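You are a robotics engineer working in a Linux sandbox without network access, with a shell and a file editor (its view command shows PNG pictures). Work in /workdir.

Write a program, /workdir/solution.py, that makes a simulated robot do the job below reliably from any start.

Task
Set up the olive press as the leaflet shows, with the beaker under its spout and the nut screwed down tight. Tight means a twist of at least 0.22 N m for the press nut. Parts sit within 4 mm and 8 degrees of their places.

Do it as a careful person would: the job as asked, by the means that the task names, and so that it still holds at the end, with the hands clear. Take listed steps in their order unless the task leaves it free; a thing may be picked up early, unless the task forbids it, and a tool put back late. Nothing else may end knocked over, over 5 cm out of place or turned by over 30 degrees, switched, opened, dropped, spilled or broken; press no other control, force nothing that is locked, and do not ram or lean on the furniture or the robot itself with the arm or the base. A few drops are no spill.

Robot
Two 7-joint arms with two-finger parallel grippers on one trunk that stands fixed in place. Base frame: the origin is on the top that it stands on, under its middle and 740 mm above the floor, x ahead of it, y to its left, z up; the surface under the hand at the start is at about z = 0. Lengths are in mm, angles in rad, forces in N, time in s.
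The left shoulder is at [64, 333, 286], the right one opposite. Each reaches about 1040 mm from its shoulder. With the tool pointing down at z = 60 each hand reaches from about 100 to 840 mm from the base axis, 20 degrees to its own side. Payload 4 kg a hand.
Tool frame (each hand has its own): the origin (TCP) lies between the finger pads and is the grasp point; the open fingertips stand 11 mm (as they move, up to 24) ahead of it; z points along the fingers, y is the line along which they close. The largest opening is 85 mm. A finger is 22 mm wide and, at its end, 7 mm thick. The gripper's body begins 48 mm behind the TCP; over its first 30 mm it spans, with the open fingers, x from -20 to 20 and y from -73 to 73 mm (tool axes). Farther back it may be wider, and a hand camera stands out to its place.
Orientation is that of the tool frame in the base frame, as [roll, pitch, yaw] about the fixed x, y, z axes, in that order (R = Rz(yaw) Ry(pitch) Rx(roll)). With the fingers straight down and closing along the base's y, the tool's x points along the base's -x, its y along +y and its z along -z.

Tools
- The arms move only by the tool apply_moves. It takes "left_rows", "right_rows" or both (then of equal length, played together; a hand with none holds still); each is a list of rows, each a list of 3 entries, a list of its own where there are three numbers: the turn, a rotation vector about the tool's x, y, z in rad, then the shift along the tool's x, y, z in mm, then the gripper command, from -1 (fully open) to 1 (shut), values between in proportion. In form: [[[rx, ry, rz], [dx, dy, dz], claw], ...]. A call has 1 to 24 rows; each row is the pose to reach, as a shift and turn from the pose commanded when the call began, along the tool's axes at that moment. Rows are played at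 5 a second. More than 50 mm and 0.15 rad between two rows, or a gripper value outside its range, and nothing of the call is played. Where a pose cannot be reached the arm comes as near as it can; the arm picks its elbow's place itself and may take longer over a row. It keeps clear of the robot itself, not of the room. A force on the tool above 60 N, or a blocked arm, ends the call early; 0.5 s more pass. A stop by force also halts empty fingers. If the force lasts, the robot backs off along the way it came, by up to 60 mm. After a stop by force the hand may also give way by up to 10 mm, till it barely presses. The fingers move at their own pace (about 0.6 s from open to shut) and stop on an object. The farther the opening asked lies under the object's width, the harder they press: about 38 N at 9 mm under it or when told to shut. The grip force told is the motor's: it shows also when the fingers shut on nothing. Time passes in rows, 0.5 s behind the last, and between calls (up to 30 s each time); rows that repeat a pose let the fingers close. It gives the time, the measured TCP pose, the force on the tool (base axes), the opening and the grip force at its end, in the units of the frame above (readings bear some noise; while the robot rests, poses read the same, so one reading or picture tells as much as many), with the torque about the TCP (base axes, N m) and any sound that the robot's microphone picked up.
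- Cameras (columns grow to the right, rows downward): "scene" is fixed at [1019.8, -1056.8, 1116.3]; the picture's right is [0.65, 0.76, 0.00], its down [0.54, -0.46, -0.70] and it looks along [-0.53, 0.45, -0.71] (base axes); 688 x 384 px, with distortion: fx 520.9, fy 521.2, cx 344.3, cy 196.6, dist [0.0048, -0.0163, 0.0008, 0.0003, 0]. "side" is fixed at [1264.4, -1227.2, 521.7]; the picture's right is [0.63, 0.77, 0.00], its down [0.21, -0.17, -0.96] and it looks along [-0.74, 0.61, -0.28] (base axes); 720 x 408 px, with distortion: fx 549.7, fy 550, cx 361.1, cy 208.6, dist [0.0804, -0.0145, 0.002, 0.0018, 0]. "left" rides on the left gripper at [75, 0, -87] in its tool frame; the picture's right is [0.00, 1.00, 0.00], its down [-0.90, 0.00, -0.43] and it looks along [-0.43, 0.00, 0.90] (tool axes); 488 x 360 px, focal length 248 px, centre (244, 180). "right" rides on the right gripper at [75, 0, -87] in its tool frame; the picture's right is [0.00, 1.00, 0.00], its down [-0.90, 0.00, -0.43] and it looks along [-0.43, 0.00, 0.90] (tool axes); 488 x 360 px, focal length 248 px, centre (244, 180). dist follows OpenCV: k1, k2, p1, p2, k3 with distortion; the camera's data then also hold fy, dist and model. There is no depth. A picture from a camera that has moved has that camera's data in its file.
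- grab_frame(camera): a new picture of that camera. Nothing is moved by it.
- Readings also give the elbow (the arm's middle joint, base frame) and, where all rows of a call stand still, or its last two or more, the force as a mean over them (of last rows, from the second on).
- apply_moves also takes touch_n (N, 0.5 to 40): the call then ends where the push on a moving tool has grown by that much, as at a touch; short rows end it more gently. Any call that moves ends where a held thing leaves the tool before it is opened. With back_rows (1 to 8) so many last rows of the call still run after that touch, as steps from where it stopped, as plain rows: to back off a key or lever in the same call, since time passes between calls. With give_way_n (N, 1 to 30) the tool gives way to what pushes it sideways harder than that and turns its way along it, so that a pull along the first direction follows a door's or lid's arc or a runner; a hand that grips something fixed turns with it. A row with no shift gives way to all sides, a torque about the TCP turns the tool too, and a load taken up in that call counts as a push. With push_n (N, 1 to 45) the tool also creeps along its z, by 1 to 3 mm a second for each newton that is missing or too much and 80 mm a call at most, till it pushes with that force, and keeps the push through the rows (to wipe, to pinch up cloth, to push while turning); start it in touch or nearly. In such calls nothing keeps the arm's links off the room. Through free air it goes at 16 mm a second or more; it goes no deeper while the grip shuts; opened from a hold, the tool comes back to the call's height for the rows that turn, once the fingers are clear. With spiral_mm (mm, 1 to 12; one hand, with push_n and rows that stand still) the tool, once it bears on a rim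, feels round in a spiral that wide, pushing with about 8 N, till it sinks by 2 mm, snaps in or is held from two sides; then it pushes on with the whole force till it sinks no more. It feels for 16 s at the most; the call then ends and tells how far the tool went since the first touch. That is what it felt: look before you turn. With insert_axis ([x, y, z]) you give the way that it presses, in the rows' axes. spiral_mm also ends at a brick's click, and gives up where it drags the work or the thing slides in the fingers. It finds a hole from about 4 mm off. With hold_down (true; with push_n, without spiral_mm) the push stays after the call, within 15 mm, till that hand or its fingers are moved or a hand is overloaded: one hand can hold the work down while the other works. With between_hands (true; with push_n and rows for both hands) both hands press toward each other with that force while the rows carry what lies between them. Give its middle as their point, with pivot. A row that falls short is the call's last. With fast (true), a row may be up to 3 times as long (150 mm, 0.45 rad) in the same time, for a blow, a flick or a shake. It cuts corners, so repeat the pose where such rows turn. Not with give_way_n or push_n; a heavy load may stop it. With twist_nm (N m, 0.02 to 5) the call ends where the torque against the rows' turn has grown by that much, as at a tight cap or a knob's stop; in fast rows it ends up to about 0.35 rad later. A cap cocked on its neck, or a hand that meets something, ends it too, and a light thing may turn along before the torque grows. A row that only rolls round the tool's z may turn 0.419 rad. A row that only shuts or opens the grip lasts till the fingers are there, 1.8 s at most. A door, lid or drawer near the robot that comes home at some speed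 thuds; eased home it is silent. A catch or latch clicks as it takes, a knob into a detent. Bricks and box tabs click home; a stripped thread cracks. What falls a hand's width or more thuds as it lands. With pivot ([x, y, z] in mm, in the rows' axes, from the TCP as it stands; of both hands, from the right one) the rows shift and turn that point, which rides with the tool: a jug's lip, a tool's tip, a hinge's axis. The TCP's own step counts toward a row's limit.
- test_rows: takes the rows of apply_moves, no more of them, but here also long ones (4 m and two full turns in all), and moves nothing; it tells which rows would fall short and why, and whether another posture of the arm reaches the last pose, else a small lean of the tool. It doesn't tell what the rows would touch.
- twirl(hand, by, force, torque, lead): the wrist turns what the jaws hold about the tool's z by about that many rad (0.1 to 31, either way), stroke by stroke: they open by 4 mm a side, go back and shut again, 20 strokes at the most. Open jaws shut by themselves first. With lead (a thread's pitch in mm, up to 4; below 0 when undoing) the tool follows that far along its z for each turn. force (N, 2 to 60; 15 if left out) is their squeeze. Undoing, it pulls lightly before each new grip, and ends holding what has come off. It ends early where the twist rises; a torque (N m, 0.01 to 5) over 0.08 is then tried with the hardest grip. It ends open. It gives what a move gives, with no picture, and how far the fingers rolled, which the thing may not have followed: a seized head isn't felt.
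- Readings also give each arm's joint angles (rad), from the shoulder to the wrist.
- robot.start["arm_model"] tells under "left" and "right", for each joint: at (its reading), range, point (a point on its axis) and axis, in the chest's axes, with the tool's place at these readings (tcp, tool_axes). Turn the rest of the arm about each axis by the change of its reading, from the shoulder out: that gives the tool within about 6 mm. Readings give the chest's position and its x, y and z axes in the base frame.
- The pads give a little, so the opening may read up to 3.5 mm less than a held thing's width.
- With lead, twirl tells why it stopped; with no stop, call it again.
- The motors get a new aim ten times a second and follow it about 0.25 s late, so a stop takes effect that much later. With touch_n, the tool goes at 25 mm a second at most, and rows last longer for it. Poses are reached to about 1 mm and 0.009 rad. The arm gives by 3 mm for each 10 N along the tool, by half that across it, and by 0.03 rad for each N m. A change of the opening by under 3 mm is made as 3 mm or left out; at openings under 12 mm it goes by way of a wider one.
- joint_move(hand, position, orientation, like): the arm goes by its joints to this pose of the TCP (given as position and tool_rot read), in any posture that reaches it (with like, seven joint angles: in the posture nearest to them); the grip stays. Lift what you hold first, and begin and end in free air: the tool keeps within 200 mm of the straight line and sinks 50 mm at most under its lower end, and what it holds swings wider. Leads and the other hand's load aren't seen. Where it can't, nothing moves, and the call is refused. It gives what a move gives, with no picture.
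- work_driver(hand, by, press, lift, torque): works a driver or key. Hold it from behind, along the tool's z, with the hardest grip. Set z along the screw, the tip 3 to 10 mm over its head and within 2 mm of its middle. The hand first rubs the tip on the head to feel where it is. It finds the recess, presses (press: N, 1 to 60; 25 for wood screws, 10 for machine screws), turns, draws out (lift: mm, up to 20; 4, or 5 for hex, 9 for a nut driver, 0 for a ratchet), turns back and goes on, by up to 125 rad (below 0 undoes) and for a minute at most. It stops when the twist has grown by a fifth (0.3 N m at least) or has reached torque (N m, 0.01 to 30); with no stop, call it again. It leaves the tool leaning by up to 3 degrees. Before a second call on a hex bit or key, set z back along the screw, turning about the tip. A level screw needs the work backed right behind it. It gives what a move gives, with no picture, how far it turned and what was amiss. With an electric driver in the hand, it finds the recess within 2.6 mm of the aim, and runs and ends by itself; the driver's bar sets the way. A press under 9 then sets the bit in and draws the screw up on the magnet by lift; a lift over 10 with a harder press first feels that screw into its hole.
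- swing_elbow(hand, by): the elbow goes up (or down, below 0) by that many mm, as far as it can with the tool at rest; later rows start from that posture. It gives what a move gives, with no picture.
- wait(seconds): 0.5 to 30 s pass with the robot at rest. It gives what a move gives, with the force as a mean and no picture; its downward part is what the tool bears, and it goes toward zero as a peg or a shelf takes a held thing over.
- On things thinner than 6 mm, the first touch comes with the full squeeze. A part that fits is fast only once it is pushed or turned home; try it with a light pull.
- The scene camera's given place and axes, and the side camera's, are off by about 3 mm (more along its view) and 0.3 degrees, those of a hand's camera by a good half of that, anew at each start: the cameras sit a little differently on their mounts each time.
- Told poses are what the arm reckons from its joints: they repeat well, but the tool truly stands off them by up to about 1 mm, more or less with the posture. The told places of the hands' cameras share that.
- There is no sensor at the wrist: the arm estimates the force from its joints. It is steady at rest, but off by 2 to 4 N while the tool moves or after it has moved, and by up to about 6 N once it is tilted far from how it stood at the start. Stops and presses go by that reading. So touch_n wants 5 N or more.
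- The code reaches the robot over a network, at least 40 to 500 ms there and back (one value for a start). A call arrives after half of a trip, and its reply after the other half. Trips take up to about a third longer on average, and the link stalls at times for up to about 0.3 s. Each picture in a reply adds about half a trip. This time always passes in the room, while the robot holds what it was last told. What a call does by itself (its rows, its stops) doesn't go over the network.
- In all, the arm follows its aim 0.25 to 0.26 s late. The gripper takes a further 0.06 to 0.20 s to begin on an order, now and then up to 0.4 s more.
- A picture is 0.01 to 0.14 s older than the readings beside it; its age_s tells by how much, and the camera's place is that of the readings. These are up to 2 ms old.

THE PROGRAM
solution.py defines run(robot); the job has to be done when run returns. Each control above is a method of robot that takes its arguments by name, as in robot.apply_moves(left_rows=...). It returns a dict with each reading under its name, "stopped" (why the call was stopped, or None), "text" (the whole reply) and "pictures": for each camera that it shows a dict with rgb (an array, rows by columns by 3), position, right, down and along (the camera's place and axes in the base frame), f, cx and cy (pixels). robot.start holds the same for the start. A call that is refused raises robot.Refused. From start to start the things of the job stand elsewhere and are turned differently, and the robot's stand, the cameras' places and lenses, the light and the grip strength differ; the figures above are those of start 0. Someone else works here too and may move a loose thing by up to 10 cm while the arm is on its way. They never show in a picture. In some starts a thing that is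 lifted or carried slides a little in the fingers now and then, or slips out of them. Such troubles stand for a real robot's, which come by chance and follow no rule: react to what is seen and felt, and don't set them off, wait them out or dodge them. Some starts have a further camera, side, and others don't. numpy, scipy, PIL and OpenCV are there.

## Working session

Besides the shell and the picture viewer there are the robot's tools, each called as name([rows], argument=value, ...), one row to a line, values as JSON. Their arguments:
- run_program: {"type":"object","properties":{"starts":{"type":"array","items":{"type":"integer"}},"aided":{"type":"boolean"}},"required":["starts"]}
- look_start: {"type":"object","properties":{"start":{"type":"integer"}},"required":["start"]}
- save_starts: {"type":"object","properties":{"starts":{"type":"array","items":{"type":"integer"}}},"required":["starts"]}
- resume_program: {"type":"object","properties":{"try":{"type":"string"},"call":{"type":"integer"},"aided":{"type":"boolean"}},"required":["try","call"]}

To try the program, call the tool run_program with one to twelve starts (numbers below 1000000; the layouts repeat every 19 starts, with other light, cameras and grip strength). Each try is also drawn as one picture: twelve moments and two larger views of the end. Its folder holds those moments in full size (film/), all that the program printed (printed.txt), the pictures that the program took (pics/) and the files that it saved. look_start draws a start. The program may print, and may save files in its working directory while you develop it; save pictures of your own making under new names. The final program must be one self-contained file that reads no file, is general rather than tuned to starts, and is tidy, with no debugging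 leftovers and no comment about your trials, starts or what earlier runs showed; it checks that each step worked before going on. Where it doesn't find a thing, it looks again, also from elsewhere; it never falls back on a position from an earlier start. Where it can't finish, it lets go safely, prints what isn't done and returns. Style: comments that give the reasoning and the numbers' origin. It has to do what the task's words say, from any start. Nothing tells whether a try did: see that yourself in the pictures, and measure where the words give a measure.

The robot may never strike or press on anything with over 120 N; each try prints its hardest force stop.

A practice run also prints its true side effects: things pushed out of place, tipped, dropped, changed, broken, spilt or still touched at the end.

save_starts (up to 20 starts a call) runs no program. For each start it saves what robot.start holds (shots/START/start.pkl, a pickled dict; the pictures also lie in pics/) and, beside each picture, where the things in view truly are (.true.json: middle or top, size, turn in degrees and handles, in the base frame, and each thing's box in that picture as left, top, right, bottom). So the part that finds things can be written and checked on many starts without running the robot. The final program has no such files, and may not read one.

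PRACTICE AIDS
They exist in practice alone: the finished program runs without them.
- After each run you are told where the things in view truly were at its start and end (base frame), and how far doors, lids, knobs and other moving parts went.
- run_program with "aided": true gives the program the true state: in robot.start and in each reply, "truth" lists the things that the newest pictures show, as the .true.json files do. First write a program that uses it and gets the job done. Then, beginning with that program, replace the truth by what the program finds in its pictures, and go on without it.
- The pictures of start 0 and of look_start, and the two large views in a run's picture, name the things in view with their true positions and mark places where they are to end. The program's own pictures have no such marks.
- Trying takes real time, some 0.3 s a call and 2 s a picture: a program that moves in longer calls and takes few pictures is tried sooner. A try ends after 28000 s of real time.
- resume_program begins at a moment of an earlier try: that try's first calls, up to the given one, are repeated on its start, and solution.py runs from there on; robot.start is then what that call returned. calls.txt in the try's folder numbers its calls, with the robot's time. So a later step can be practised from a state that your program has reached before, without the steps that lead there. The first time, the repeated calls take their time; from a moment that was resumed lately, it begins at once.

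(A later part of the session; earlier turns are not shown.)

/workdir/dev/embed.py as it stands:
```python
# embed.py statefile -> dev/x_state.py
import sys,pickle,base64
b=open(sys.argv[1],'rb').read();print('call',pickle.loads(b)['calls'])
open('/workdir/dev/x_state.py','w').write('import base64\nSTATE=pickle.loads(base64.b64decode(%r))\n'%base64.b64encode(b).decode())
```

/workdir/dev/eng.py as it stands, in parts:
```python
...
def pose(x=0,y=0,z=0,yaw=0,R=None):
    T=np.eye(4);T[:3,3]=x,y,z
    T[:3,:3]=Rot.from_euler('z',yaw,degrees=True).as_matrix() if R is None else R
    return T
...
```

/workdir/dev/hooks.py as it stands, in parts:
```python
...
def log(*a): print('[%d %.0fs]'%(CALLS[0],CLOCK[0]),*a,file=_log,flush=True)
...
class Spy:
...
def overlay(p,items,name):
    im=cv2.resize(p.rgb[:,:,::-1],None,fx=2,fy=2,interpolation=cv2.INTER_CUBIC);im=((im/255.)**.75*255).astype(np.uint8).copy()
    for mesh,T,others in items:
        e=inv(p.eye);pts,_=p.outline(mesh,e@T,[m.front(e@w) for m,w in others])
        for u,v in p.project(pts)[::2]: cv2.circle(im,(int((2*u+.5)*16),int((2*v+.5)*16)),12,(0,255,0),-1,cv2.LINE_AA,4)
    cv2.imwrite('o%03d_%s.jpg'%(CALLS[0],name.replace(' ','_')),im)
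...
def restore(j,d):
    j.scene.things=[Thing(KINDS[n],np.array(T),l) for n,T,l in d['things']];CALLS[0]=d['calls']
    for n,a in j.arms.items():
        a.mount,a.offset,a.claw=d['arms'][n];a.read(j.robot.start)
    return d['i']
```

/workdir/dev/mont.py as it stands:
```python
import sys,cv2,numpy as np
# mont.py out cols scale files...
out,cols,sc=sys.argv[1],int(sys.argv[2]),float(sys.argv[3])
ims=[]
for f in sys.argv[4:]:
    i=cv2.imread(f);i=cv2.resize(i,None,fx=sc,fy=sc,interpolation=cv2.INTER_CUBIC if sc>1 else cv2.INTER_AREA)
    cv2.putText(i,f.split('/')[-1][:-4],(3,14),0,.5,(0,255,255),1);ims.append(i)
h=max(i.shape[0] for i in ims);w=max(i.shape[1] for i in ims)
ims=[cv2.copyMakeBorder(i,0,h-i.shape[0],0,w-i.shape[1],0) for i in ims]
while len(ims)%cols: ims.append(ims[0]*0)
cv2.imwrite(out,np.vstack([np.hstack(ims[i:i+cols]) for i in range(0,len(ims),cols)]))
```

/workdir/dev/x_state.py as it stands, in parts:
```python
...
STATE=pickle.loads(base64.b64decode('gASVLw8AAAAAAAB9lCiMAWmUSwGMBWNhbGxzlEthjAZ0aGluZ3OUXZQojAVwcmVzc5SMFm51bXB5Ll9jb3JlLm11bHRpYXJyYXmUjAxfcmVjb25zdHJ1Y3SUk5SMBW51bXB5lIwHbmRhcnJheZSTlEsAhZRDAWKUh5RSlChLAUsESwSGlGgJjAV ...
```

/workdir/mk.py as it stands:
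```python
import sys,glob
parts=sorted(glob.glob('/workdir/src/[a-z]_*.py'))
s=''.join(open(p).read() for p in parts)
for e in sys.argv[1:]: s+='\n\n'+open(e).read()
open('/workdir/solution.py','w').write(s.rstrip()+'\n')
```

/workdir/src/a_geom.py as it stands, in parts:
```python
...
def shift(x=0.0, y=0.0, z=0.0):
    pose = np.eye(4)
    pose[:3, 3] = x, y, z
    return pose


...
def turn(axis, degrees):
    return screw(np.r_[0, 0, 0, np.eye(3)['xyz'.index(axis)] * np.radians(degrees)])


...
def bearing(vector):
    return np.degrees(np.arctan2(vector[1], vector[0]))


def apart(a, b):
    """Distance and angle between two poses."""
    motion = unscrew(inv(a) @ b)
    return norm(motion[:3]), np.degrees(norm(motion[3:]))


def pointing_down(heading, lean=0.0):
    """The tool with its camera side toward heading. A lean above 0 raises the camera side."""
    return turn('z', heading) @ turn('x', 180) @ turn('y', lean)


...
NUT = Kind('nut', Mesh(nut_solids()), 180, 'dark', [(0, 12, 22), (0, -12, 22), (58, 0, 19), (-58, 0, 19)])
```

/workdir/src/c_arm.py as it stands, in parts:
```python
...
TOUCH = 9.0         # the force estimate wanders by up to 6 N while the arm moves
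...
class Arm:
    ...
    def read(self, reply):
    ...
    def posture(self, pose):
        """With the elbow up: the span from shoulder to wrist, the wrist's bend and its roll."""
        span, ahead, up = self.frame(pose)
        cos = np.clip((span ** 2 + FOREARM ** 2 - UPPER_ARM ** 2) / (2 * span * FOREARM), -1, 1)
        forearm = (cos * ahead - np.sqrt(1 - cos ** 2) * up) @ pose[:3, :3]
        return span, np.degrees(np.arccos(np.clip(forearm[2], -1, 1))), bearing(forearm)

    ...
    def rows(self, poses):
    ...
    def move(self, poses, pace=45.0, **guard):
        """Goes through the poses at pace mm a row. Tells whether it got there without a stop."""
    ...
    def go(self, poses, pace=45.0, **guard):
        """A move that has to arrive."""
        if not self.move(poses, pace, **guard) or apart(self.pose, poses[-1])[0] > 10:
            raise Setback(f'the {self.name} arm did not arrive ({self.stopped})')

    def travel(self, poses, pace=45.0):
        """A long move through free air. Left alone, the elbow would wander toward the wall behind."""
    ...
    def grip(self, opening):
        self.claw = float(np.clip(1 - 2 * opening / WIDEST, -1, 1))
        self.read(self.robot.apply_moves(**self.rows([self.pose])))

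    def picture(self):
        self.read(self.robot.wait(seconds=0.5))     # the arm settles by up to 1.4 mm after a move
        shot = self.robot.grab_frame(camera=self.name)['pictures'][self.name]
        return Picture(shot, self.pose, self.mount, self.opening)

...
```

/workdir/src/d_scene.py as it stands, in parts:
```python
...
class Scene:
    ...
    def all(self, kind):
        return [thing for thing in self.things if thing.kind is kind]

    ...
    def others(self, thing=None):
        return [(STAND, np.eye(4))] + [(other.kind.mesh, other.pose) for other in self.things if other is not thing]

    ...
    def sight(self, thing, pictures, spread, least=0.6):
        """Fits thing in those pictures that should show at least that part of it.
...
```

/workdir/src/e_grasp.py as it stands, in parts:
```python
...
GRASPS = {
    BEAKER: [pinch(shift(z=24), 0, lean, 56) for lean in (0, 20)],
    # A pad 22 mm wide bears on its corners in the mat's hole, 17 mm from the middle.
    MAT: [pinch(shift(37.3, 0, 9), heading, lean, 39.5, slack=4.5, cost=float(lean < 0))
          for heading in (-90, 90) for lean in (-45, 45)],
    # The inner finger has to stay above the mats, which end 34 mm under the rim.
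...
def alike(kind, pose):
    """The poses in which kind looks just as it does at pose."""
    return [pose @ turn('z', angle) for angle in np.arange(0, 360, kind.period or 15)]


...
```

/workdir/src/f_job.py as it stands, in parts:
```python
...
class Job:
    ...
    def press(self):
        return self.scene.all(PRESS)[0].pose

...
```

run_program(starts=[1,2,8])

```text
start 1: the program ran to its end; ended at 1003 s after 551 calls; force stops 0; side effects: bp nut is still touched; picture: runs/013_start1/film.png
truly, at the start (base frame, mm): oil beaker middle [183.0, -697.0, 23.0], turned 90.0 degrees; filled press mat middle [428.0, -511.0, 12.0], turned 106.0 degrees; filled press mat middle [439.0, -688.0, 12.0], turned 97.0 degrees; basket half middle [206.0, -525.0, 40.0], turned 91.0 degrees; basket staple middle [302.0, -522.0, 37.0], turned 105.0 degrees; half plate middle [466.0, -98.0, 16.0], turned 97.0 degrees; basket half middle [155.0, -71.0, 40.0], turned 93.0 degrees; basket staple middle [288.0, -467.0, 37.0], turned 105.0 degrees; half plate middle [445.0, 58.0, 16.0], turned 85.0 degrees; press block middle [335.0, -157.0, 12.0], turned 80.0 degrees; press block middle [309.0, -80.0, 12.0], turned 86.0 degrees; press block middle [325.0, -18.0, 12.0], turned 93.0 degrees; press block middle [269.0, 41.0, 12.0], turned 111.0 degrees; thrust disc middle [279.0, -705.0, 9.0], turned 83.0 degrees; press nut middle [286.0, 148.0, 11.0], turned 172.0 degrees; staple rest middle [295.0, -495.0, 20.0], turned 105.0 degrees
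truly, at the end (base frame, mm): oil beaker middle [374.0, -300.0, 39.0], turned -158.0 degrees; filled press mat middle [247.0, -300.0, 87.0], turned 106.0 degrees; filled press mat middle [246.0, -298.0, 110.0], turned 158.0 degrees; basket half middle [282.0, -300.0, 115.0], turned -91.0 degrees; basket staple middle [246.0, -218.0, 140.0], turned -90.0 degrees; half plate middle [214.0, -300.0, 137.0], turned 90.0 degrees; basket half middle [207.0, -300.0, 115.0], turned 90.0 degrees; basket staple middle [245.0, -383.0, 140.0], turned 91.0 degrees; half plate middle [276.0, -300.0, 137.0], turned -90.0 degrees; press block middle [276.0, -299.0, 169.0], turned -180.0 degrees; press block middle [246.0, -330.0, 145.0], turned 90.0 degrees; press block middle [246.0, -268.0, 145.0], turned 90.0 degrees; press block middle [214.0, -299.0, 169.0], turned 180.0 degrees; thrust disc middle [245.0, -300.0, 190.0], turned 125.0 degrees; press nut middle [245.0, -300.0, 220.0], turned 104.0 degrees; staple rest middle [295.0, -495.0, 20.0], turned 105.0 degrees

start 2: the program ran to its end; ended at 1159 s after 601 calls; force stops 0; side effects: bp nut is still touched; picture: runs/013_start2/film.png
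truly, at the start (base frame, mm): oil beaker middle [183.0, -680.0, 23.0], turned 94.0 degrees; filled press mat middle [428.0, -504.0, 12.0], turned 91.0 degrees; filled press mat middle [426.0, -667.0, 12.0], turned 108.0 degrees; basket half middle [216.0, -515.0, 40.0], turned 84.0 degrees; basket staple middle [310.0, -533.0, 37.0], turned 91.0 degrees; half plate middle [431.0, -98.0, 16.0], turned 80.0 degrees; basket half middle [185.0, -45.0, 40.0], turned 67.0 degrees; basket staple middle [309.0, -477.0, 37.0], turned 91.0 degrees; half plate middle [423.0, 74.0, 16.0], turned 94.0 degrees; press block middle [316.0, -136.0, 12.0], turned 112.0 degrees; press block middle [311.0, -69.0, 12.0], turned 96.0 degrees; press block middle [329.0, -23.0, 12.0], turned 92.0 degrees; press block middle [320.0, 25.0, 12.0], turned 88.0 degrees; thrust disc middle [288.0, -696.0, 9.0], turned 70.0 degrees; press nut middle [299.0, 106.0, 11.0], turned 165.0 degrees; staple rest middle [310.0, -505.0, 20.0], turned 91.0 degrees
truly, at the end (base frame, mm): oil beaker middle [374.0, -300.0, 39.0], turned 65.0 degrees; filled press mat middle [246.0, -299.0, 110.0], turned 120.0 degrees; filled press mat middle [246.0, -300.0, 87.0], turned 121.0 degrees; basket half middle [282.0, -299.0, 115.0], turned -90.0 degrees; basket staple middle [245.0, -216.0, 140.0], turned -90.0 degrees; half plate middle [214.0, -300.0, 137.0], turned 90.0 degrees; basket half middle [208.0, -299.0, 115.0], turned 90.0 degrees; basket staple middle [245.0, -382.0, 140.0], turned 91.0 degrees; half plate middle [277.0, -300.0, 137.0], turned -90.0 degrees; press block middle [245.0, -269.0, 145.0], turned -143.0 degrees; press block middle [214.0, -299.0, 169.0], turned 0.0 degrees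; press block middle [276.0, -299.0, 169.0], turned 180.0 degrees; press block middle [246.0, -331.0, 145.0], turned -90.0 degrees; thrust disc middle [245.0, -300.0, 190.0], turned 10.0 degrees; press nut middle [245.0, -300.0, 220.0], turned 105.0 degrees; staple rest middle [310.0, -505.0, 20.0], turned 91.0 degrees
the right arm did not arrive (stopped in row 5 (right hand): the held thing left the tool; the commanded pose is now the measured one)
the right arm did not arrive (stopped in row 6 (right hand): the held thing left the tool; the commanded pose is now the measured one)

start 8: the program ran to its end; ended at 176 s after 110 calls; force stops 0; side effects: bp cup is still touched; picture: runs/013_start8/film.png
truly, at the start (base frame, mm): oil beaker middle [65.0, -743.0, 23.0], turned 88.0 degrees; filled press mat middle [440.0, -573.0, 12.0], turned 92.0 degrees; filled press mat middle [435.0, -736.0, 12.0], turned 85.0 degrees; basket half middle [142.0, -599.0, 40.0], turned 85.0 degrees; basket staple middle [313.0, -572.0, 37.0], turned 95.0 degrees; half plate middle [451.0, -160.0, 16.0], turned 91.0 degrees; basket half middle [156.0, -106.0, 40.0], turned 77.0 degrees; basket staple middle [308.0, -516.0, 37.0], turned 95.0 degrees; half plate middle [440.0, 13.0, 16.0], turned 99.0 degrees; press block middle [303.0, -203.0, 12.0], turned 102.0 degrees; press block middle [281.0, -127.0, 12.0], turned 68.0 degrees; press block middle [319.0, -71.0, 12.0], turned 90.0 degrees; press block middle [288.0, -11.0, 12.0], turned 77.0 degrees; thrust disc middle [302.0, -778.0, 9.0], turned 94.0 degrees; press nut middle [226.0, 99.0, 11.0], turned 149.0 degrees; staple rest middle [311.0, -544.0, 20.0], turned 95.0 degrees
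truly, at the end (base frame, mm): oil beaker middle [373.0, -350.0, 40.0], turned 89.0 degrees; filled press mat middle [440.0, -573.0, 12.0], turned 92.0 degrees; filled press mat middle [435.0, -736.0, 12.0], turned 85.0 degrees; basket half middle [142.0, -599.0, 40.0], turned 85.0 degrees; basket staple middle [313.0, -572.0, 37.0], turned 95.0 degrees; half plate middle [451.0, -160.0, 16.0], turned 91.0 degrees; basket half middle [156.0, -106.0, 40.0], turned 77.0 degrees; basket staple middle [308.0, -516.0, 37.0], turned 95.0 degrees; half plate middle [440.0, 13.0, 16.0], turned 99.0 degrees; press block middle [303.0, -203.0, 12.0], turned 102.0 degrees; press block middle [281.0, -127.0, 12.0], turned 68.0 degrees; press block middle [319.0, -71.0, 12.0], turned 90.0 degrees; press block middle [288.0, -11.0, 12.0], turned 77.0 degrees; thrust disc middle [302.0, -778.0, 9.0], turned 94.0 degrees; press nut middle [226.0, 99.0, 11.0], turned 149.0 degrees; staple rest middle [311.0, -544.0, 20.0], turned 95.0 degrees
the beaker caught on something
FAIL Setback('the beaker caught on something')
```

```bash
cd /workdir/runs; cut -c1-190 013_start1/log.txt | sed -n '/STATE 4/,$p' | grep -v "review 1 gone \[\] new \[\] moved \[\]" | sed 's/stopped in row/row/; s/(.* hand): the force on the tool changed.*/TOUCH/'
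```

```text
[224 419s] STATE 4
[227 428s] plan basket half right at [ 243.7 -524.8    0.1] lean 20 room 20.0/9.8 ease 7/24
[235 446s]     r 1  [ 178.3 -507.3   81.4] F [-0.7 -0.6  1.4] Mz -0.12 el [  85. -509.  666.] w 8.7 31.8 
[238 449s]   held [-0.2 -0.1 -0.4 -0.3  0.9  0.4] share [83 82 82 83] n 408 w 8.7
[243 465s]   held [ 0.  -0.3  0.2 -1.2  0.1  0. ] share [83 83 83 83] n 387 w 8.7
[244 467s]     r 1  [ 310.7 -317.4  256.3] F [-0.2  0.5 -0.2] Mz -0.34 el [  88. -326.  706.] w 8.7 31.5 
[246 474s]     r 1 {'touch_n': 9.0} [ 309.8 -317.6  161. ] F [-0.3  0.2 -0.3] Mz -0.08 el [ 157. -300.  694.] w 8.7 32.0 
[248 475s]   held [-0.5 -0.2 -0.1 -1.4  0.5 -0.2] share [80 79 79 80] n 394 w 8.7
[256 489s]   inspect basket half [ 0.8  0.4 75.4] yaw -0.0 share 0.9
[256 489s] STATE 5
[257 489s] plan staple right at [ 301.8 -522.1   14.1] lean -15 room 9.2/2.4 ease 27/26
[264 503s]     r 1  [ 304.6 -528.    70.7] F [1.9 0.6 2. ] Mz -0.25 el [ 197. -511.  640.] w 34.0 31.5 
[267 506s]   held [ 0.4 -0.3 -0.8  1.  -0.9  0.5] share [84 83 83 83] n 148 w 34.0
[272 520s]   held [ 1.9 -0.2  0.7  0.9 -2.   0.4] share [84 78 78 81] n 144 w 34.0
[273 522s]     r 1  [ 245.6 -212.7  232.1] F [ 0.6 -2.7  0.9] Mz -0.3 el [  66. -339.  707.] w 34.0 31.7 
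[276 526s]   held [ 1.  -0.4  1.8  0.9 -1.1  0.6] share [92 92 92 95] n 99 w 34.0
[278 530s]     r 8 {'touch_n': 9.0} [ 245.3 -211.6  176.3] F [ 0.4 -1.2  1. ] Mz -0.24 el [ 150. -342.  697.] w 34.0 31.9 row 7 TOUCH
[284 538s]   inspect staple [  0.3  81.6 115.5] yaw 0.4 share 0.98
[284 538s] STATE 6
[285 538s] plan staple right at [ 287.9 -468.6   14.1] lean -15 room 9.7/3.0 ease 22/15
[294 555s]     r 1  [ 289.4 -474.2   71.7] F [ 0.1 -1.   2.6] Mz -0.29 el [ 191. -485.  654.] w 34.0 32.1 
[297 558s]   held [ 0.4 -0.2  1.2  1.2 -1.6 -0.1] share [86 86 86 85] n 143 w 34.0
[300 562s]   held [ 0.7 -0.   0.8  1.2 -2.1  0.1] share [87 87 87 89] n 144 w 34.0
[301 564s]     r 1  [ 244.8 -387.8  233.4] F [-0.6 -2.1  2. ] Mz -0.09 el [  31. -310.  705.] w 34.0 31.6 
[304 569s]   held [ 0.3 -0.   1.3  1.2 -1.3 -0.1] share [91 92 92 90] n 97 w 34.0
[306 573s]     r 9 {'touch_n': 9.0} [ 245.1 -389.2  175.2] F [ 0.2 -1.4  2. ] Mz -0.21 el [  70. -347.  706.] w 34.0 31.5 row 9 TOUCH
[312 580s]   inspect staple [  0.1 -82.4 115.4] yaw -178.8 share 0.98
[312 580s] STATE 7
[315 586s]   test: left hand would fall short: row 23 (row 23: the arm would meet the other arm; short by 34.0 mm and 0.0 rad; another posture of the arm reaches the last pose)
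[316 586s] plan half plate left at [496.4 -94.2   0.3] lean 11 room 20.0/12.0 ease 26/20
[318 592s]     swing [185.0, 214.1, 670.9]
[325 604s]     l 1  [456.8 -98.9  41. ] F [0.8 0.6 2.2] Mz 0.08 el [216.  44. 552.] w 8.1 31.3 
[328 608s]   held [ 0.1  0.2  0.   0.2 -0.3 -0. ] share [88 88 88 88] n 397 w 8.1
[331 615s]   held [ 0.2  0.2 -0.   0.1 -0.3 -0. ] share [87 87 87 88] n 398 w 8.1
[332 616s]     l 1  [ 205.7 -300.3  276.4] F [-1.7 -0.9  0.5] Mz 0.05 el [ 78.   7. 555.] w 8.1 32.0 
[336 625s]   held [ 0.3  0.3 -0.1  0.2 -0.4  0.1] share [95 96 96 95] n 292 w 8.1
[344 638s]   inspect half plate [  0.    0.1 121.5] yaw -179.9 share 0.93
[344 638s] STATE 8
[347 646s] plan half plate right at [475.5  55.9   0.2] lean -11 room 20.0/13.1 ease 19/29
[350 656s]     swing [319.1, -319.0, 617.0]
[352 661s]     swing [272.9, -161.1, 607.0]
[358 670s]     r 1  [437.   59.   41.1] F [-2.1 -2.6  2.2] Mz -0.06 el [ 292. -132.  576.] w 8.1 32.5 
[361 673s]   held [ 0.4  0.  -0.5  0.  -0.2  0.1] share [94 94 94 94] n 274 w 8.1
[366 687s]   held [-1.2  0.1  1.8  0.1  4.8  0.1] share [91 92 92 92] n 299 w 8.1
[371 698s]   held [-2.1  0.1  1.9  0.   5.4  0.2] share [92 91 91 90] n 114 w 8.1
[373 702s]     r 7 {'touch_n': 9.0} [ 287.3 -300.   164.6] F [-1.   0.   2.1] Mz -0.07 el [ 162. -293.  692.] w 8.1 31.4 row 7 TOUCH
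[379 709s]   inspect half plate [  0.4  -0.3 121.5] yaw 0.1 share 0.92
[379 709s] STATE 9
[380 709s] plan block right at [325.7 -17.8  -0. ] lean -25 room 20.0/2.6 ease 46/43
[387 723s]     r 1  [347.3 -17.4  38.7] F [-0.6 -1.4  1.7] Mz -0.51 el [ 303. -118.  557.] w 23.9 32.2 
[390 726s]   held [-2.  -0.   1.1 -0.1  0.5 -0.1] share [97 98 98 98] n 124 w 23.9
[393 733s]   held [-2.  -0.1  1.1 -0.2  0.6 -0. ] share [98 98 98 96] n 124 w 23.9
[394 735s]     r 1  [ 269.8 -270.1  275.2] F [-0.5 -3.   0.6] Mz -0.48 el [ 127. -306.  700.] w 23.9 31.5 
[398 743s]   held [-0.7 -0.1  1.3 -0.2 -0.4  0.1] share [99 99 99 99] n 97 w 23.9
[406 756s]   inspect block [  1.7  31.2 133.5] yaw 0.1 share 0.94
[406 756s] STATE 10
[407 756s] plan block right at [309.1 -80.7  -0.2] lean -25 room 20.0/2.5 ease 38/42
[414 769s]     r 1  [331.1 -82.3  38.2] F [ 1.2 -0.6  0.8] Mz -0.37 el [ 302. -155.  583.] w 23.9 32.4 
[417 772s]   held [-1.9 -0.  -0.2 -0.2  0.2  0.5] share [97 97 97 97] n 127 w 23.9
[420 779s]   held [-2.  -0.1 -0.1 -0.3  0.1  0.4] share [ 98 100 100  99] n 126 w 23.9
[421 780s]     r 1  [ 268.3 -330.9  274.7] F [ 0.7 -0.6  1.3] Mz -0.45 el [ 121. -317.  702.] w 23.9 31.5 
[425 788s]   held [-2.  -0.1 -0.3 -0.4  0.2  0.3] share [94 94 94 95] n 102 w 23.9
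[426 790s]     r 1 {'touch_n': 9.0} [ 267.2 -331.6  173.6] F [ 0.8 -1.4  1.5] Mz -0.24 el [ 187. -297.  686.] w 23.9 31.9 
[433 801s]   inspect block [  2.3 -30.4 133.4] yaw 0.1 share 0.97
[433 801s] STATE 11
[434 801s] plan block right at [269.7  41.6  -0.3] lean -25 room 20.0/2.1 ease 46/18
[442 818s]     r 1  [289.3  48.6  38.3] F [ 1.3 -1.2  0.7] Mz -0.42 el [264. -68. 544.] w 23.9 31.9 
[445 821s]   held [-1.1 -0.1  0.4 -0.3  0.5  0.2] share [93 94 94 94] n 126 w 23.9
[448 829s]   held [-1.2 -0.1  0.4 -0.4  0.4  0.2] share [90 90 90 90] n 126 w 23.9
[449 830s]     r 1  [ 213.4 -278.   275.1] F [ 0.6 -0.8  1.4] Mz -0.06 el [  41. -357.  705.] w 23.9 31.7 
[452 836s]   held [-0.9 -0.1 -0.2 -0.3  0.8  0.2] share [92 90 90 92] n 126 w 23.9
[454 840s]     r 7 {'touch_n': 9.0} [ 214.1 -277.9  195.5] F [-0.1 -0.9  1.7] Mz -0.1 el [  85. -312.  705.] w 23.9 31.4 row 7 TOUCH
[460 848s]   inspect block [-31.    1.6 157.4] yaw 89.9 share 0.97
[460 848s] STATE 12
[461 848s] plan block right at [ 335.2 -158.    -0.7] lean -25 room 6.5/3.1 ease 37/30
[469 863s]     r 1  [ 355.7 -160.9   37.8] F [ 0.7 -0.1  3.3] Mz -0.51 el [ 323. -201.  588.] w 23.9 32.1 
[472 866s]   held [-1.6  0.1  1.4 -0.  -0.4  0.3] share [98 98 98 98] n 125 w 23.9
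[476 875s]   held [-1.1  0.1  0.4  0.3 -0.8  0.1] share [88 87 87 88] n 127 w 23.9
[477 877s]     r 1  [ 275.7 -277.5  276. ] F [ 0.  -2.2  0. ] Mz -0.24 el [  65. -333.  707.] w 23.9 31.3 
[480 883s]   held [ 0.3  0.   0.1  0.  -0.8  0.1] share [94 95 95 95] n 128 w 23.9
[481 884s]     r 1 {'touch_n': 9.0} [ 276.8 -279.1  199.1] F [ 0.5 -2.   1.4] Mz -0.2 el [ 110. -300.  703.] w 23.9 31.7 
[488 895s]   inspect block [ 30.9   0.1 157.4] yaw 90.4 share 0.88
[488 895s] STATE 13
[489 895s] plan thrust disc right at [ 278.2 -706.2    0.1] lean 0 room 20.0/8.5 ease 15/17
[493 908s]     swing [194.9, -502.8, 644.9]
[499 917s]     r 1  [ 278.  -705.8   31.5] F [ 1.3 -1.2  1.3] Mz -0.29 el [ 218. -550.  608.] w 31.5 31.9 
[502 920s]   held [ 0.  -0.   0.1 -0.2  0.2 -0.2] share [91 91 91 91] n 339 w 31.5
[506 929s]   held [-0.1  0.1  0.1 -0.   0.4 -0.2] share [94 94 94 94] n 339 w 31.5
[507 931s]     r 1  [ 244.9 -300.2  268.6] F [ 0.9 -1.1 -0.6] Mz -0.28 el [ -45. -327.  693.] w 31.5 31.2 
[510 936s]   held [-0.1  0.   0.2 -0.1  0.2 -0.3] share [94 94 94 93] n 308 w 31.5
[512 940s]     r 8 {'touch_n': 9.0} [ 245.1 -299.9  213.3] F [ 0.6 -1.5 -0.6] Mz -0.25 el [ -14. -330.  700.] w 31.5 31.4 row 8 TOUCH
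[518 947s]   inspect thrust disc [  0.3   0.3 181.4] yaw -75.0 share 0.95
[518 947s] STATE 14
[519 947s] plan nut right at [286.1 147.9   0. ] lean 0 room 17.7/13.7 ease 27/24
[522 956s]     swing [189.0, -87.1, 603.9]
[528 965s]     r 1  [285.7 147.6  26.4] F [ 0.4 -0.2  2. ] Mz -0.04 el [206. -53. 566.] w 34.0 31.8 
[531 968s]   held [-0.1 -0.  -0.7 -0.3 -0.1  0.3] share [93 93 93 93] n 321 w 34.0
[535 979s]   held [ 0.3 -0.  -1.2 -0.2 -0.3  0.2] share [93 93 93 93] n 321 w 34.0
[536 981s]     r 1  [ 244.6 -300.6  262.7] F [ 0.7 -0.1  0.1] Mz -0.07 el [ -43. -335.  694.] w 34.0 31.5 
[539 984s]   held [ 0.3 -0.  -1.2 -0.3 -0.2  0.2] share [93 94 94 93] n 320 w 34.0
[540 988s]     r 20 {'touch_n': 8} [ 245.4 -300.4  236.8] F [ 1.2  0.5 -2.2] Mz -0.06 el [ -26. -335.  698.] w 34.0 31.9 row 14 TOUCH
[540 988s] clock: 990.1
left_position: [349.0, 329.2, 398.7]
left_tool_rot: [-3.14, -0.002, 0.002]
left_wrist_force: [0.4, -0.6, 1.0]
left_mean force: [0.42, -0.56, 0.99]
left_moment: [0.15, -0.04, 0.01]
left_gripper_width: 85.1
left_grip_force: 0.0
left_joint angles: [0.59, -0.087, 0.532, 1.639, 0.047, 1.578, -0.061]
left_elbow: [35.2, 354.2, 705.1]
right_position: [245.4, -300.4, 236.8]
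right_tool_rot: [-3.136, -0.01, 1.833]
right_wrist_force: [0.8, 0.4, -2.5]
right_mean force: [0.82, 0.56, -2.46]
right_moment: [-0.18, 0.2, -0.07]
right_gripper_width: 34.0
right_grip_force: 31.7
right_joint angles: [-0.003, -0.204, -0.11, 2.276, -0.037, 1.075, 1.745]
right_elbow: [-25.8, -335.0, 698.0]
chest position: [0.1, -0.2, 285.9]
chest axes: [[1.0, 0.0, 0.0], [0.0, 1.0, 0.0], [0.0, 0.0, 1.0]]
[542 991s]   held [ 0.3 -0.1 -1.  -0.4 -0.7  0.5] share [92 92 92 92] n 319 w 34.0
[543 994s]     r 4 {'push_n': 6} [ 245.3 -300.3  236.7] F [-0.9  0.7  5.6] Mz -0.04 el [ -28. -328.  697.] w 34.0 31.3 
[543 994s]     [-0.1  0.1 -0. ]
[544 995s]     r 4 {'push_n': 6} [ 245.2 -300.2  236.5] F [-0.9  0.7  1.4] Mz 0.01 el [ -28. -320.  697.] w 34.0 31.1 
[544 995s]     [-0.2 -0.1  0. ]
[545 997s]     r 4 {'push_n': 6} [ 245.2 -300.2  236.4] F [ 0.8 -0.1  2.7] Mz -0.19 el [ -29. -312.  697.] w 34.0 31.5 
[545 997s]     [ 0.1  0.2 -0.2]
[546 998s]     r 4 {'push_n': 6} [ 245.4 -300.2  236. ] F [ 1.6 -1.7  1.4] Mz -0.07 el [ -29. -302.  696.] w 34.0 32.2 
[546 998s]     [ 0.3  0.2 -0.1]
[547 1000s]     r 4 {'push_n': 6} [ 245.4 -300.2  235.8] F [-0.6 -1.8  4.3] Mz -0.1 el [ -29. -292.  695.] w 34.0 32.5 
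[547 1000s]     [ 0.1  0.1 -0.1]
[548 1002s]     r 4 {'push_n': 6} [ 245.4 -300.   235.7] F [0.9 0.6 5.7] Mz -0.11 el [ -31. -278.  694.] w 34.0 31.7 
[548 1002s]     [ 0.   0.2 -0.1]
[550 1003s]   held [ 0.1  0.  -1.1 -0.1 -0.   0.5] share [92 91 91 92] n 321 w 34.0
[550 1003s] STATE 20
```

```bash
cd /workdir/runs; cut -c1-190 013_start8/log.txt | sed -n '/STATE 0/,$p' | head -20;  cut -c1-190 013_start2/log.txt | grep -n -A14 "left the tool\|did not" | head -60;  cut -c1-190 013_start2/log.txt | sed -n '/STATE 9/,/STATE 11/p'
```

```text
[85 117s] STATE 0
[86 117s] plan beaker right at [  63.6 -743.2    0.1] lean 0 room 20.0/12.5 ease 14/6
[89 144s]     swing [132.0, -532.9, 646.9]
[92 147s]   review 1 gone [] new [] moved [('beaker', np.float64(2.0))] lacks []
[96 153s]     r 1  [  66.  -743.2   43.3] F [-0.7  0.6  1.6] Mz -0.14 el [ 138. -582.  614.] w 53.9 26.9 
[99 156s]   held [ 0.3 -0.   0.5 -0.4 -1.4 -0.1] share [78 80 80 78] n 376 w 53.9
[103 164s]   held [ 0.3 -0.2  0.5 -0.1 -1.5 -0. ] share [73 68 68 72] n 373 w 53.9
[104 166s]     r 1  [ 396.3 -349.1  142.4] F [-0.2  0.4  0.8] Mz -0.12 el [ 197. -283.  681.] w 53.9 26.6 
[108 173s]   held [ 2.9  0.2 -0.7  0.2 -3.3  0.2] share [80 80 80 80] n 246 w 53.9
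[110 176s]     r 8 {'touch_n': 9.0} [ 376.  -349.3   60. ] F [-0.8  0.6  1.6] Mz -0.02 el [ 266. -284.  650.] w 53.9 26.3 stopped in row 5 (right hand): the force on the tool changed by as m
[110 176s] Traceback (most recent call last):
  File "solution.py", line 1228, in run
    j.fit_part(k,j.press@g);save(j,i+1)
    ~~~~~~~~~~^^^^^^^^^^^^^
  File "solution.py", line 1112, in fit_part
    self.set_down(plan, self.carry(plan))
    ~~~~~~~~~~~~~^^^^^^^^^^^^^^^^^^^^^^^^
  File "solution.py", line 1066, in set_down
    raise Setback(f'the {thing.kind.name} caught on something')
<run_path>.Setback: the beaker caught on something
116:[399 792s]     r 16  [ 335.3 -128.8  182.6] F [1.1 1.  0.7] Mz 0.12 el [ 224. -192.  648.] w 0.0 30.2 stopped in row 5 (right hand): the held thing left the tool; the commanded pose is now t
117-[400 794s]     r 1  [ 335.3 -128.9  182.3] F [0.9 1.  0.2] Mz 0.18 el [ 225. -191.  647.] w 0.0 30.1 
118-[403 797s]   review 1 gone [] new [] moved [] lacks ['block']
119-[407 802s]   review 1 gone [] new [('block', [397.0, -115.0])] moved [] lacks []
120-[408 802s] plan block right at [ 396.8 -115.2   -0.1] lean -25 room 20.0/2.6 ease 47/43
121-[411 809s]   review 1 gone [] new [] moved [] lacks []
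122-[415 817s]     r 1  [ 417.2 -113.    37.2] F [0.6 0.4 1.8] Mz 0.37 el [ 339. -154.  547.] w 24.0 41.3 
123-[418 820s]   held [-1.5 -0.   0.4 -0.2 -0.3  0.2] share [98 98 98 98] n 128 w 24.0
124-[421 826s]   held [-1.3 -0.  -1.  -0.1  0.3  0.1] share [93 95 95 96] n 129 w 24.0
125-[422 828s]     r 1  [ 266.7 -268.7  273. ] F [0.  1.2 0.4] Mz 0.11 el [ 124. -304.  701.] w 24.0 41.4 
126-[426 836s]   held [ 0.1  0.1 -0.8  0.2 -0.7  0. ] share [99 98 98 99] n 100 w 24.0
127-[434 849s]   inspect block [  0.5  30.7 133.5] yaw -0.0 share 0.98
128-[434 849s] STATE 10
129-[435 849s] plan block right at [320.   25.1   0.2] lean -25 room 5.6/2.2 ease 11/42
130-[440 861s]   review 1 gone [] new [] moved [('block', np.float64(2.4))] lacks []
--
152:[510 1001s]     r 6  [348.5 -22.1  66.3] F [1.7 0.8 0.2] Mz 0.25 el [ 325. -173.  572.] w 0.0 34.1 stopped in row 6 (right hand): the held thing left the tool; the commanded pose is now the
153-[514 1006s]   review 1 gone [] new [('block', [331.0, -25.0])] moved [] lacks []
154-[515 1006s] plan block right at [330.9 -25.2  -0.3] lean -25 room 20.0/3.1 ease 46/30
155-[518 1010s]   review 1 gone [] new [] moved [] lacks []
156-[522 1019s]     r 1  [351.8 -24.7  37.7] F [0.9 2.7 1.5] Mz 0.54 el [ 337. -166.  557.] w 24.0 41.3 
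157-[525 1022s]   held [-1.5  0.2  0.2  0.6  0.3 -0.5] share [98 98 98 98] n 127 w 24.0
158-[529 1030s]   held [-1.5 -0.1  0.4 -0.3 -0.1  0. ] share [92 95 94 94] n 128 w 24.0
159-[530 1032s]     r 1  [ 276.9 -277.6  273.2] F [-0.9  1.4 -0.6] Mz 0.38 el [  71. -332.  706.] w 24.0 41.7 
160-[533 1038s]   held [-1.2  0.1 -0.2 -0.   0.2 -0.1] share [95 96 96 95] n 128 w 24.0
161-[534 1040s]     r 1 {'touch_n': 9.0} [ 276.  -277.1  197.4] F [-0.2 -0.1  0. ] Mz 0.25 el [ 128. -309.  701.] w 24.0 41.8 
162-[541 1050s]   inspect block [ 31.    1.4 157.3] yaw 89.8 share 0.97
163-[541 1050s] STATE 13
164-[542 1050s] plan thrust disc right at [ 286.1 -696.    -0. ] lean 0 room 20.0/8.4 ease 15/17
165-[546 1059s]   review 1 gone [] new [] moved [('thrust disc', np.float64(1.6))] lacks []
166-[550 1068s]     r 1  [ 288.1 -695.4   31.3] F [-0.8  1.5  1.5] Mz 0.21 el [ 223. -545.  609.] w 31.6 41.9 
[387 772s] STATE 9
[388 772s] plan block right at [ 315.5 -135.9    0.2] lean -25 room 18.9/2.6 ease 41/43
[391 778s]   review 1 gone [] new [] moved [] lacks []
[395 787s]     r 1  [ 335.1 -127.9   38.3] F [1.1 2.  2.2] Mz 0.37 el [ 295. -143.  580.] w 24.0 41.8 
[398 790s]   held [-1.4  0.   1.   0.1 -0.2 -0.1] share [98 98 98 98] n 127 w 24.0
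[399 792s]     r 16  [ 335.3 -128.8  182.6] F [1.1 1.  0.7] Mz 0.12 el [ 224. -192.  648.] w 0.0 30.2 stopped in row 5 (right hand): the held thing left the tool; the commanded pose is now t
[400 794s]     r 1  [ 335.3 -128.9  182.3] F [0.9 1.  0.2] Mz 0.18 el [ 225. -191.  647.] w 0.0 30.1 
[403 797s]   review 1 gone [] new [] moved [] lacks ['block']
[407 802s]   review 1 gone [] new [('block', [397.0, -115.0])] moved [] lacks []
[408 802s] plan block right at [ 396.8 -115.2   -0.1] lean -25 room 20.0/2.6 ease 47/43
[411 809s]   review 1 gone [] new [] moved [] lacks []
[415 817s]     r 1  [ 417.2 -113.    37.2] F [0.6 0.4 1.8] Mz 0.37 el [ 339. -154.  547.] w 24.0 41.3 
[418 820s]   held [-1.5 -0.   0.4 -0.2 -0.3  0.2] share [98 98 98 98] n 128 w 24.0
[421 826s]   held [-1.3 -0.  -1.  -0.1  0.3  0.1] share [93 95 95 96] n 129 w 24.0
[422 828s]     r 1  [ 266.7 -268.7  273. ] F [0.  1.2 0.4] Mz 0.11 el [ 124. -304.  701.] w 24.0 41.4 
[426 836s]   held [ 0.1  0.1 -0.8  0.2 -0.7  0. ] share [99 98 98 99] n 100 w 24.0
[434 849s]   inspect block [  0.5  30.7 133.5] yaw -0.0 share 0.98
[434 849s] STATE 10
[435 849s] plan block right at [320.   25.1   0.2] lean -25 room 5.6/2.2 ease 11/42
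[440 861s]   review 1 gone [] new [] moved [('block', np.float64(2.4))] lacks []
[444 868s]     r 1  [299.5  25.   38.3] F [-0.3  0.7  2.1] Mz -0.33 el [165. -85. 611.] w 24.0 41.7 
[447 872s]   held [-0.8 -0.1  0.1 -0.3 -0.8 -0. ] share [97 98 98 98] n 129 w 24.0
[452 887s]   held [-1.5  0.   1.3 -0.1  3.  -0.1] share [98 97 97 97] n 125 w 24.0
[457 897s]   held [-0.1 -0.   1.2 -0.2  2.   0.1] share [100 100 100  99] n 94 w 24.0
[459 902s]     r 8 {'touch_n': 9.0} [ 267.6 -330.8  172.1] F [1.8 1.7 1.4] Mz 0.24 el [ 203. -290.  680.] w 24.0 41.4 stopped in row 8 (right hand): the force on the tool changed by as much 
[465 910s]   inspect block [  1.4 -31.  133.5] yaw -0.2 share 0.94
[465 910s] STATE 11
```

```bash
cd /workdir; python3 dev/embed.py runs/013_start1/state20.pkl; cat > dev/x_nut.py <<'E'
def run(robot):
    j=Job(Spy(robot));restore(j,STATE);arm=j.arms['right'];nut=j.scene.all(NUT)[0];rb=j.robot
    def mom(n=6):
        m=[]
        for i in range(n): arm.read(rb.wait(seconds=.5));m.append(arm.moment[2])
        return '%.2f+-%.2f'%(np.mean(m),np.std(m))
    def insp():
        nut.pose,sh=j.scene.sight(nut,[arm.picture()],(.5,.5,1.5,1,1,4),.2);overlay(LAST[0],[(NUT.mesh,nut.pose,j.scene.others(nut))],'nut')
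        log('nut',(inv(j.press)@nut.pose)[:3,3],'yaw %.1f'%bearing(nut.pose[:,0]),'tilt %.1f'%np.degrees(np.arccos(nut.pose[2,2])),sh)
    g=GRASPS[NUT][0]
    try:
      for k in range(12):
        arm.grip(46);arm.go([shift(z=26)@arm.pose],pace=10);insp()
        tool=max((q@g.tool for q in alike(NUT,nut.pose)),key=lambda t:-abs(arm.posture(t)[2]-90))
        tool=shift(*j.press[:2,3],tool[2,3])@pointing_down(bearing(tool[:,0]))
        up=shift(z=26)@tool;arm.travel([arm.pose@turn('z',-90),up]);arm.go([tool],pace=4,touch_n=TOUCH);arm.grip(0)
        log('stroke',k,'z',arm.pose[2,3].round(1),'M',mom(3),'j7',np.degrees(arm.joints[6]).round())
        for h in range(2):
            p=arm.pose;ok=arm.move([p@shift(z=.7)@turn('z',90)],pace=24,twist_nm=.4)
            log('   turned %.1f'%apart(p,arm.pose)[1],'z',arm.pose[2,3].round(1),'F',arm.force,'M',mom(3),arm.stopped)
            if not ok: break
        if not ok and arm.pose[2,3]<228: break
      for i in range(14):
        p=arm.pose;r=rb.apply_moves(**arm.rows([p@turn('z',1.5),p@turn('z',3)]));arm.read(r);log('   step %.1f'%apart(p,arm.pose)[1],'M',mom(6),arm.force,arm.stopped,[l for l in r['text'].split('\n') if not l.startswith(('left','right','chest','clock'))])
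        if i%3==2: insp()
    except Exception as e: log(traceback.format_exc())
    arm.grip(46);arm.go([shift(z=40)@arm.pose],pace=10);insp()
E
python3 mk.py dev/hooks.py dev/x_state.py dev/x_nut.py
```

```text
call 550
```

resume_program(try="013_start1", call=550)

```text
start 1: the program ran to its end; ended at 1534 s after 323 calls; force stops 0; side effects: none; picture: runs/014_start1/film.png
truly, at the start (base frame, mm): oil beaker middle [183.0, -697.0, 23.0], turned 90.0 degrees; filled press mat middle [428.0, -511.0, 12.0], turned 106.0 degrees; filled press mat middle [439.0, -688.0, 12.0], turned 97.0 degrees; basket half middle [206.0, -525.0, 40.0], turned 91.0 degrees; basket staple middle [302.0, -522.0, 37.0], turned 105.0 degrees; half plate middle [466.0, -98.0, 16.0], turned 97.0 degrees; basket half middle [155.0, -71.0, 40.0], turned 93.0 degrees; basket staple middle [288.0, -467.0, 37.0], turned 105.0 degrees; half plate middle [445.0, 58.0, 16.0], turned 85.0 degrees; press block middle [335.0, -157.0, 12.0], turned 80.0 degrees; press block middle [309.0, -80.0, 12.0], turned 86.0 degrees; press block middle [325.0, -18.0, 12.0], turned 93.0 degrees; press block middle [269.0, 41.0, 12.0], turned 111.0 degrees; thrust disc middle [279.0, -705.0, 9.0], turned 83.0 degrees; press nut middle [286.0, 148.0, 11.0], turned 172.0 degrees; staple rest middle [295.0, -495.0, 20.0], turned 105.0 degrees
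truly, at the end (base frame, mm): oil beaker middle [374.0, -300.0, 39.0], turned -158.0 degrees; filled press mat middle [247.0, -300.0, 87.0], turned 106.0 degrees; filled press mat middle [246.0, -298.0, 110.0], turned 158.0 degrees; basket half middle [282.0, -300.0, 115.0], turned -91.0 degrees; basket staple middle [246.0, -218.0, 140.0], turned -90.0 degrees; half plate middle [214.0, -300.0, 137.0], turned 90.0 degrees; basket half middle [207.0, -300.0, 115.0], turned 90.0 degrees; basket staple middle [245.0, -383.0, 140.0], turned 91.0 degrees; half plate middle [276.0, -300.0, 137.0], turned -90.0 degrees; press block middle [275.0, -299.0, 169.0], turned -179.0 degrees; press block middle [246.0, -330.0, 145.0], turned 90.0 degrees; press block middle [246.0, -268.0, 145.0], turned 91.0 degrees; press block middle [213.0, -299.0, 169.0], turned -179.0 degrees; thrust disc middle [245.0, -299.0, 190.0], turned 126.0 degrees; press nut middle [245.0, -300.0, 210.0], turned -120.0 degrees; staple rest middle [295.0, -495.0, 20.0], turned 105.0 degrees
```

```bash
cd /workdir/runs; grep -v "^\[[0-9]* [0-9]*s\]     r 1 " 014_start1/log.txt | cut -c1-220; cd ..; python3 dev/mont.py v/a.png 3 0.6 $(ls runs/014_start1/o*nut.jpg | sed -n '1p;4p;$p')
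```

```text
[554 1007s] nut [ -0.1  -0.1 209.8] yaw -75.8 tilt 0.4 0.9623287671232876
[560 1021s] stroke 0 z 237.3 M 0.14+-0.01 j7 96.0
[564 1029s]    turned 90.0 z 237.2 F [ 3.3 -2.1  2. ] M 0.03+-0.00 None
[568 1036s]    turned 90.0 z 236.5 F [ 2.4 -3.2  0.9] M -0.06+-0.00 None
[572 1040s] nut [ -0.   -0.2 208.7] yaw -75.9 tilt 0.6 0.9657534246575342
[578 1054s] stroke 1 z 235.8 M -0.10+-0.00 j7 94.0
[582 1061s]    turned 89.8 z 235.4 F [ 0.  -1.5  2.6] M -0.10+-0.00 None
[586 1069s]    turned 90.4 z 235.0 F [ 0.9 -0.4  3.4] M -0.18+-0.00 None
[590 1073s] nut [  0.   -0.3 208. ] yaw -76.1 tilt 0.5 0.962457337883959
[596 1086s] stroke 2 z 235.5 M 0.05+-0.00 j7 93.0
[600 1094s]    turned 90.2 z 235.0 F [-0.4 -1.2  0.5] M -0.10+-0.01 None
[604 1102s]    turned 90.2 z 234.6 F [-0.7 -2.   4.4] M -0.06+-0.00 None
[608 1106s] nut [ -0.1  -0.1 207. ] yaw -76.3 tilt 0.3 0.9383561643835616
[614 1120s] stroke 3 z 234.2 M 0.00+-0.00 j7 91.0
[618 1127s]    turned 90.0 z 233.7 F [-3.   0.1  3. ] M -0.06+-0.00 None
[622 1135s]    turned 89.8 z 233.4 F [-3.1  1.4  4.7] M -0.24+-0.00 None
[626 1140s] nut [  0.2  -0.  206. ] yaw -76.1 tilt 0.5 0.9484536082474226
[632 1153s] stroke 4 z 234.2 M -0.08+-0.01 j7 89.0
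[636 1161s]    turned 90.1 z 233.7 F [ 0.9 -0.7  4.3] M -0.00+-0.00 None
[640 1169s]    turned 89.8 z 233.2 F [ 1.7 -1.9  6.1] M -0.03+-0.01 None
[644 1173s] nut [  0.   -0.1 205.1] yaw -76.1 tilt 0.5 0.9415807560137457
[650 1186s] stroke 5 z 232.7 M -0.15+-0.00 j7 88.0
[654 1194s]    turned 90.0 z 232.3 F [-0.1 -0.5  3.5] M -0.02+-0.00 None
[658 1202s]    turned 90.2 z 231.9 F [ 0.  -0.9  5. ] M -0.14+-0.00 None
[662 1206s] nut [  0.1  -0.2 204.4] yaw -75.9 tilt 0.6 0.9653979238754326
[668 1220s] stroke 6 z 231.6 M -0.06+-0.00 j7 88.0
[672 1228s]    turned 90.1 z 231.1 F [0.1 0.2 2.2] M -0.19+-0.00 None
[676 1237s]    turned 90.2 z 230.7 F [ 2.3 -4.   1.3] M -0.04+-0.00 None
[680 1241s] nut [ -0.   -0.  203.3] yaw -76.1 tilt 0.4 0.9554794520547946
[686 1255s] stroke 7 z 230.5 M -0.10+-0.00 j7 86.0
[690 1263s]    turned 89.8 z 230.1 F [0.3 0.5 1.4] M -0.01+-0.00 None
[694 1271s]    turned 90.2 z 229.7 F [-1.  -0.4  5.9] M 0.08+-0.00 None
[698 1275s] nut [  0.1  -0.1 202.2] yaw -76.3 tilt 0.5 0.9656357388316151
[704 1289s] stroke 8 z 230.2 M -0.10+-0.00 j7 83.0
[708 1297s]    turned 90.3 z 229.7 F [2.6 1.4 1. ] M -0.07+-0.00 None
[712 1304s]    turned 89.8 z 229.0 F [ 0.9 -3.7  2. ] M -0.05+-0.02 None
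[716 1308s] nut [  0.1  -0.1 201.5] yaw -76.4 tilt 0.5 0.9655172413793104
[722 1322s] stroke 9 z 229.6 M -0.08+-0.01 j7 80.0
[726 1330s]    turned 89.8 z 229.1 F [-0.8 -2.1  4.2] M 0.00+-0.04 None
[730 1338s]    turned 90.2 z 228.6 F [-1.2  0.2  5. ] M -0.07+-0.04 None
[734 1342s] nut [ -0.   -0.  200.5] yaw -76.1 tilt 0.6 0.9581881533101045
[740 1356s] stroke 10 z 228.1 M -0.03+-0.04 j7 79.0
[744 1364s]    turned 89.9 z 227.6 F [3.4 2.5 1.1] M -0.16+-0.03 None
[748 1372s]    turned 90.0 z 227.3 F [1.5 0.3 0. ] M -0.02+-0.03 None
[752 1376s] nut [ -0.    0.1 199.4] yaw -76.0 tilt 0.6 0.9656357388316151
[754 1383s]     swing [-13.8, -428.1, 688.0]
[759 1391s] stroke 11 z 227.5 M 0.09+-0.00 j7 80.0
[760 1394s]     r 15 {'twist_nm': 0.4} [ 244.9 -300.2  226.8] F [ 0.9 -1.7  1.6] Mz -0.01 el [  -9. -392.  696.] w 33.1 30.1 stopped in row 9 (right hand): the torque grew by the amount asked; the commanded pose is 
[763 1398s]    turned 47.9 z 227.1 F [ 0.9 -1.7  1.6] M 0.07+-0.07 None
[770 1407s]    step 2.2 M 0.24+-0.11 [ 2.2 -0.2  1.4] None []
[777 1415s]    step 2.5 M 0.10+-0.07 [ 2.6 -1.9  1.6] None []
[784 1424s]    step 2.5 M 0.09+-0.12 [ 2.  -0.7  0.7] None []
[786 1426s] nut [ -0.2  -0.1 199.2] yaw -75.7 tilt 0.3 0.7242798353909465
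[793 1435s]    step 2.6 M -0.00+-0.14 [ 1.9 -0.6  0.7] None []
[800 1444s]    step 2.2 M 0.10+-0.05 [ 1.1 -0.7  0.2] None []
[807 1453s]    step 2.8 M -0.08+-0.13 [ 1.5 -1.4  0.9] None []
[809 1454s] nut [ -0.1  -0.1 199.3] yaw -74.3 tilt 0.1 0.701195219123506
[816 1464s]    step 2.6 M -0.13+-0.09 [-0.2 -2.   0.6] None []
[823 1473s]    step 2.6 M -0.06+-0.04 [-0.2 -1.9  1.3] None []
[830 1482s]    step 3.0 M -0.17+-0.11 [ 0.1 -1.2  1.3] None []
[832 1483s] nut [ -0.2  -0.2 199.3] yaw -72.6 tilt 0.2 0.640495867768595
[839 1492s]    step 2.1 M 0.02+-0.07 [ 0.1 -1.3  1.9] None []
[846 1501s]    step 1.8 M 0.05+-0.14 [ 1.3 -0.8  1.5] None []
[853 1510s]    step 1.7 M 0.25+-0.21 [ 1.3 -2.8  2.2] None []
[855 1511s] nut [ -0.2  -0.4 199.2] yaw -72.9 tilt 0.1 0.0
[862 1521s]    step 1.3 M 0.23+-0.14 [ 0.8 -1.8  1.8] None []
[869 1529s]    step 1.5 M 0.15+-0.18 [ 1.  -2.9  1.7] None []
[873 1534s] nut [ -0.1  -0.4 198.7] yaw -79.5 tilt 0.3 0.0
```

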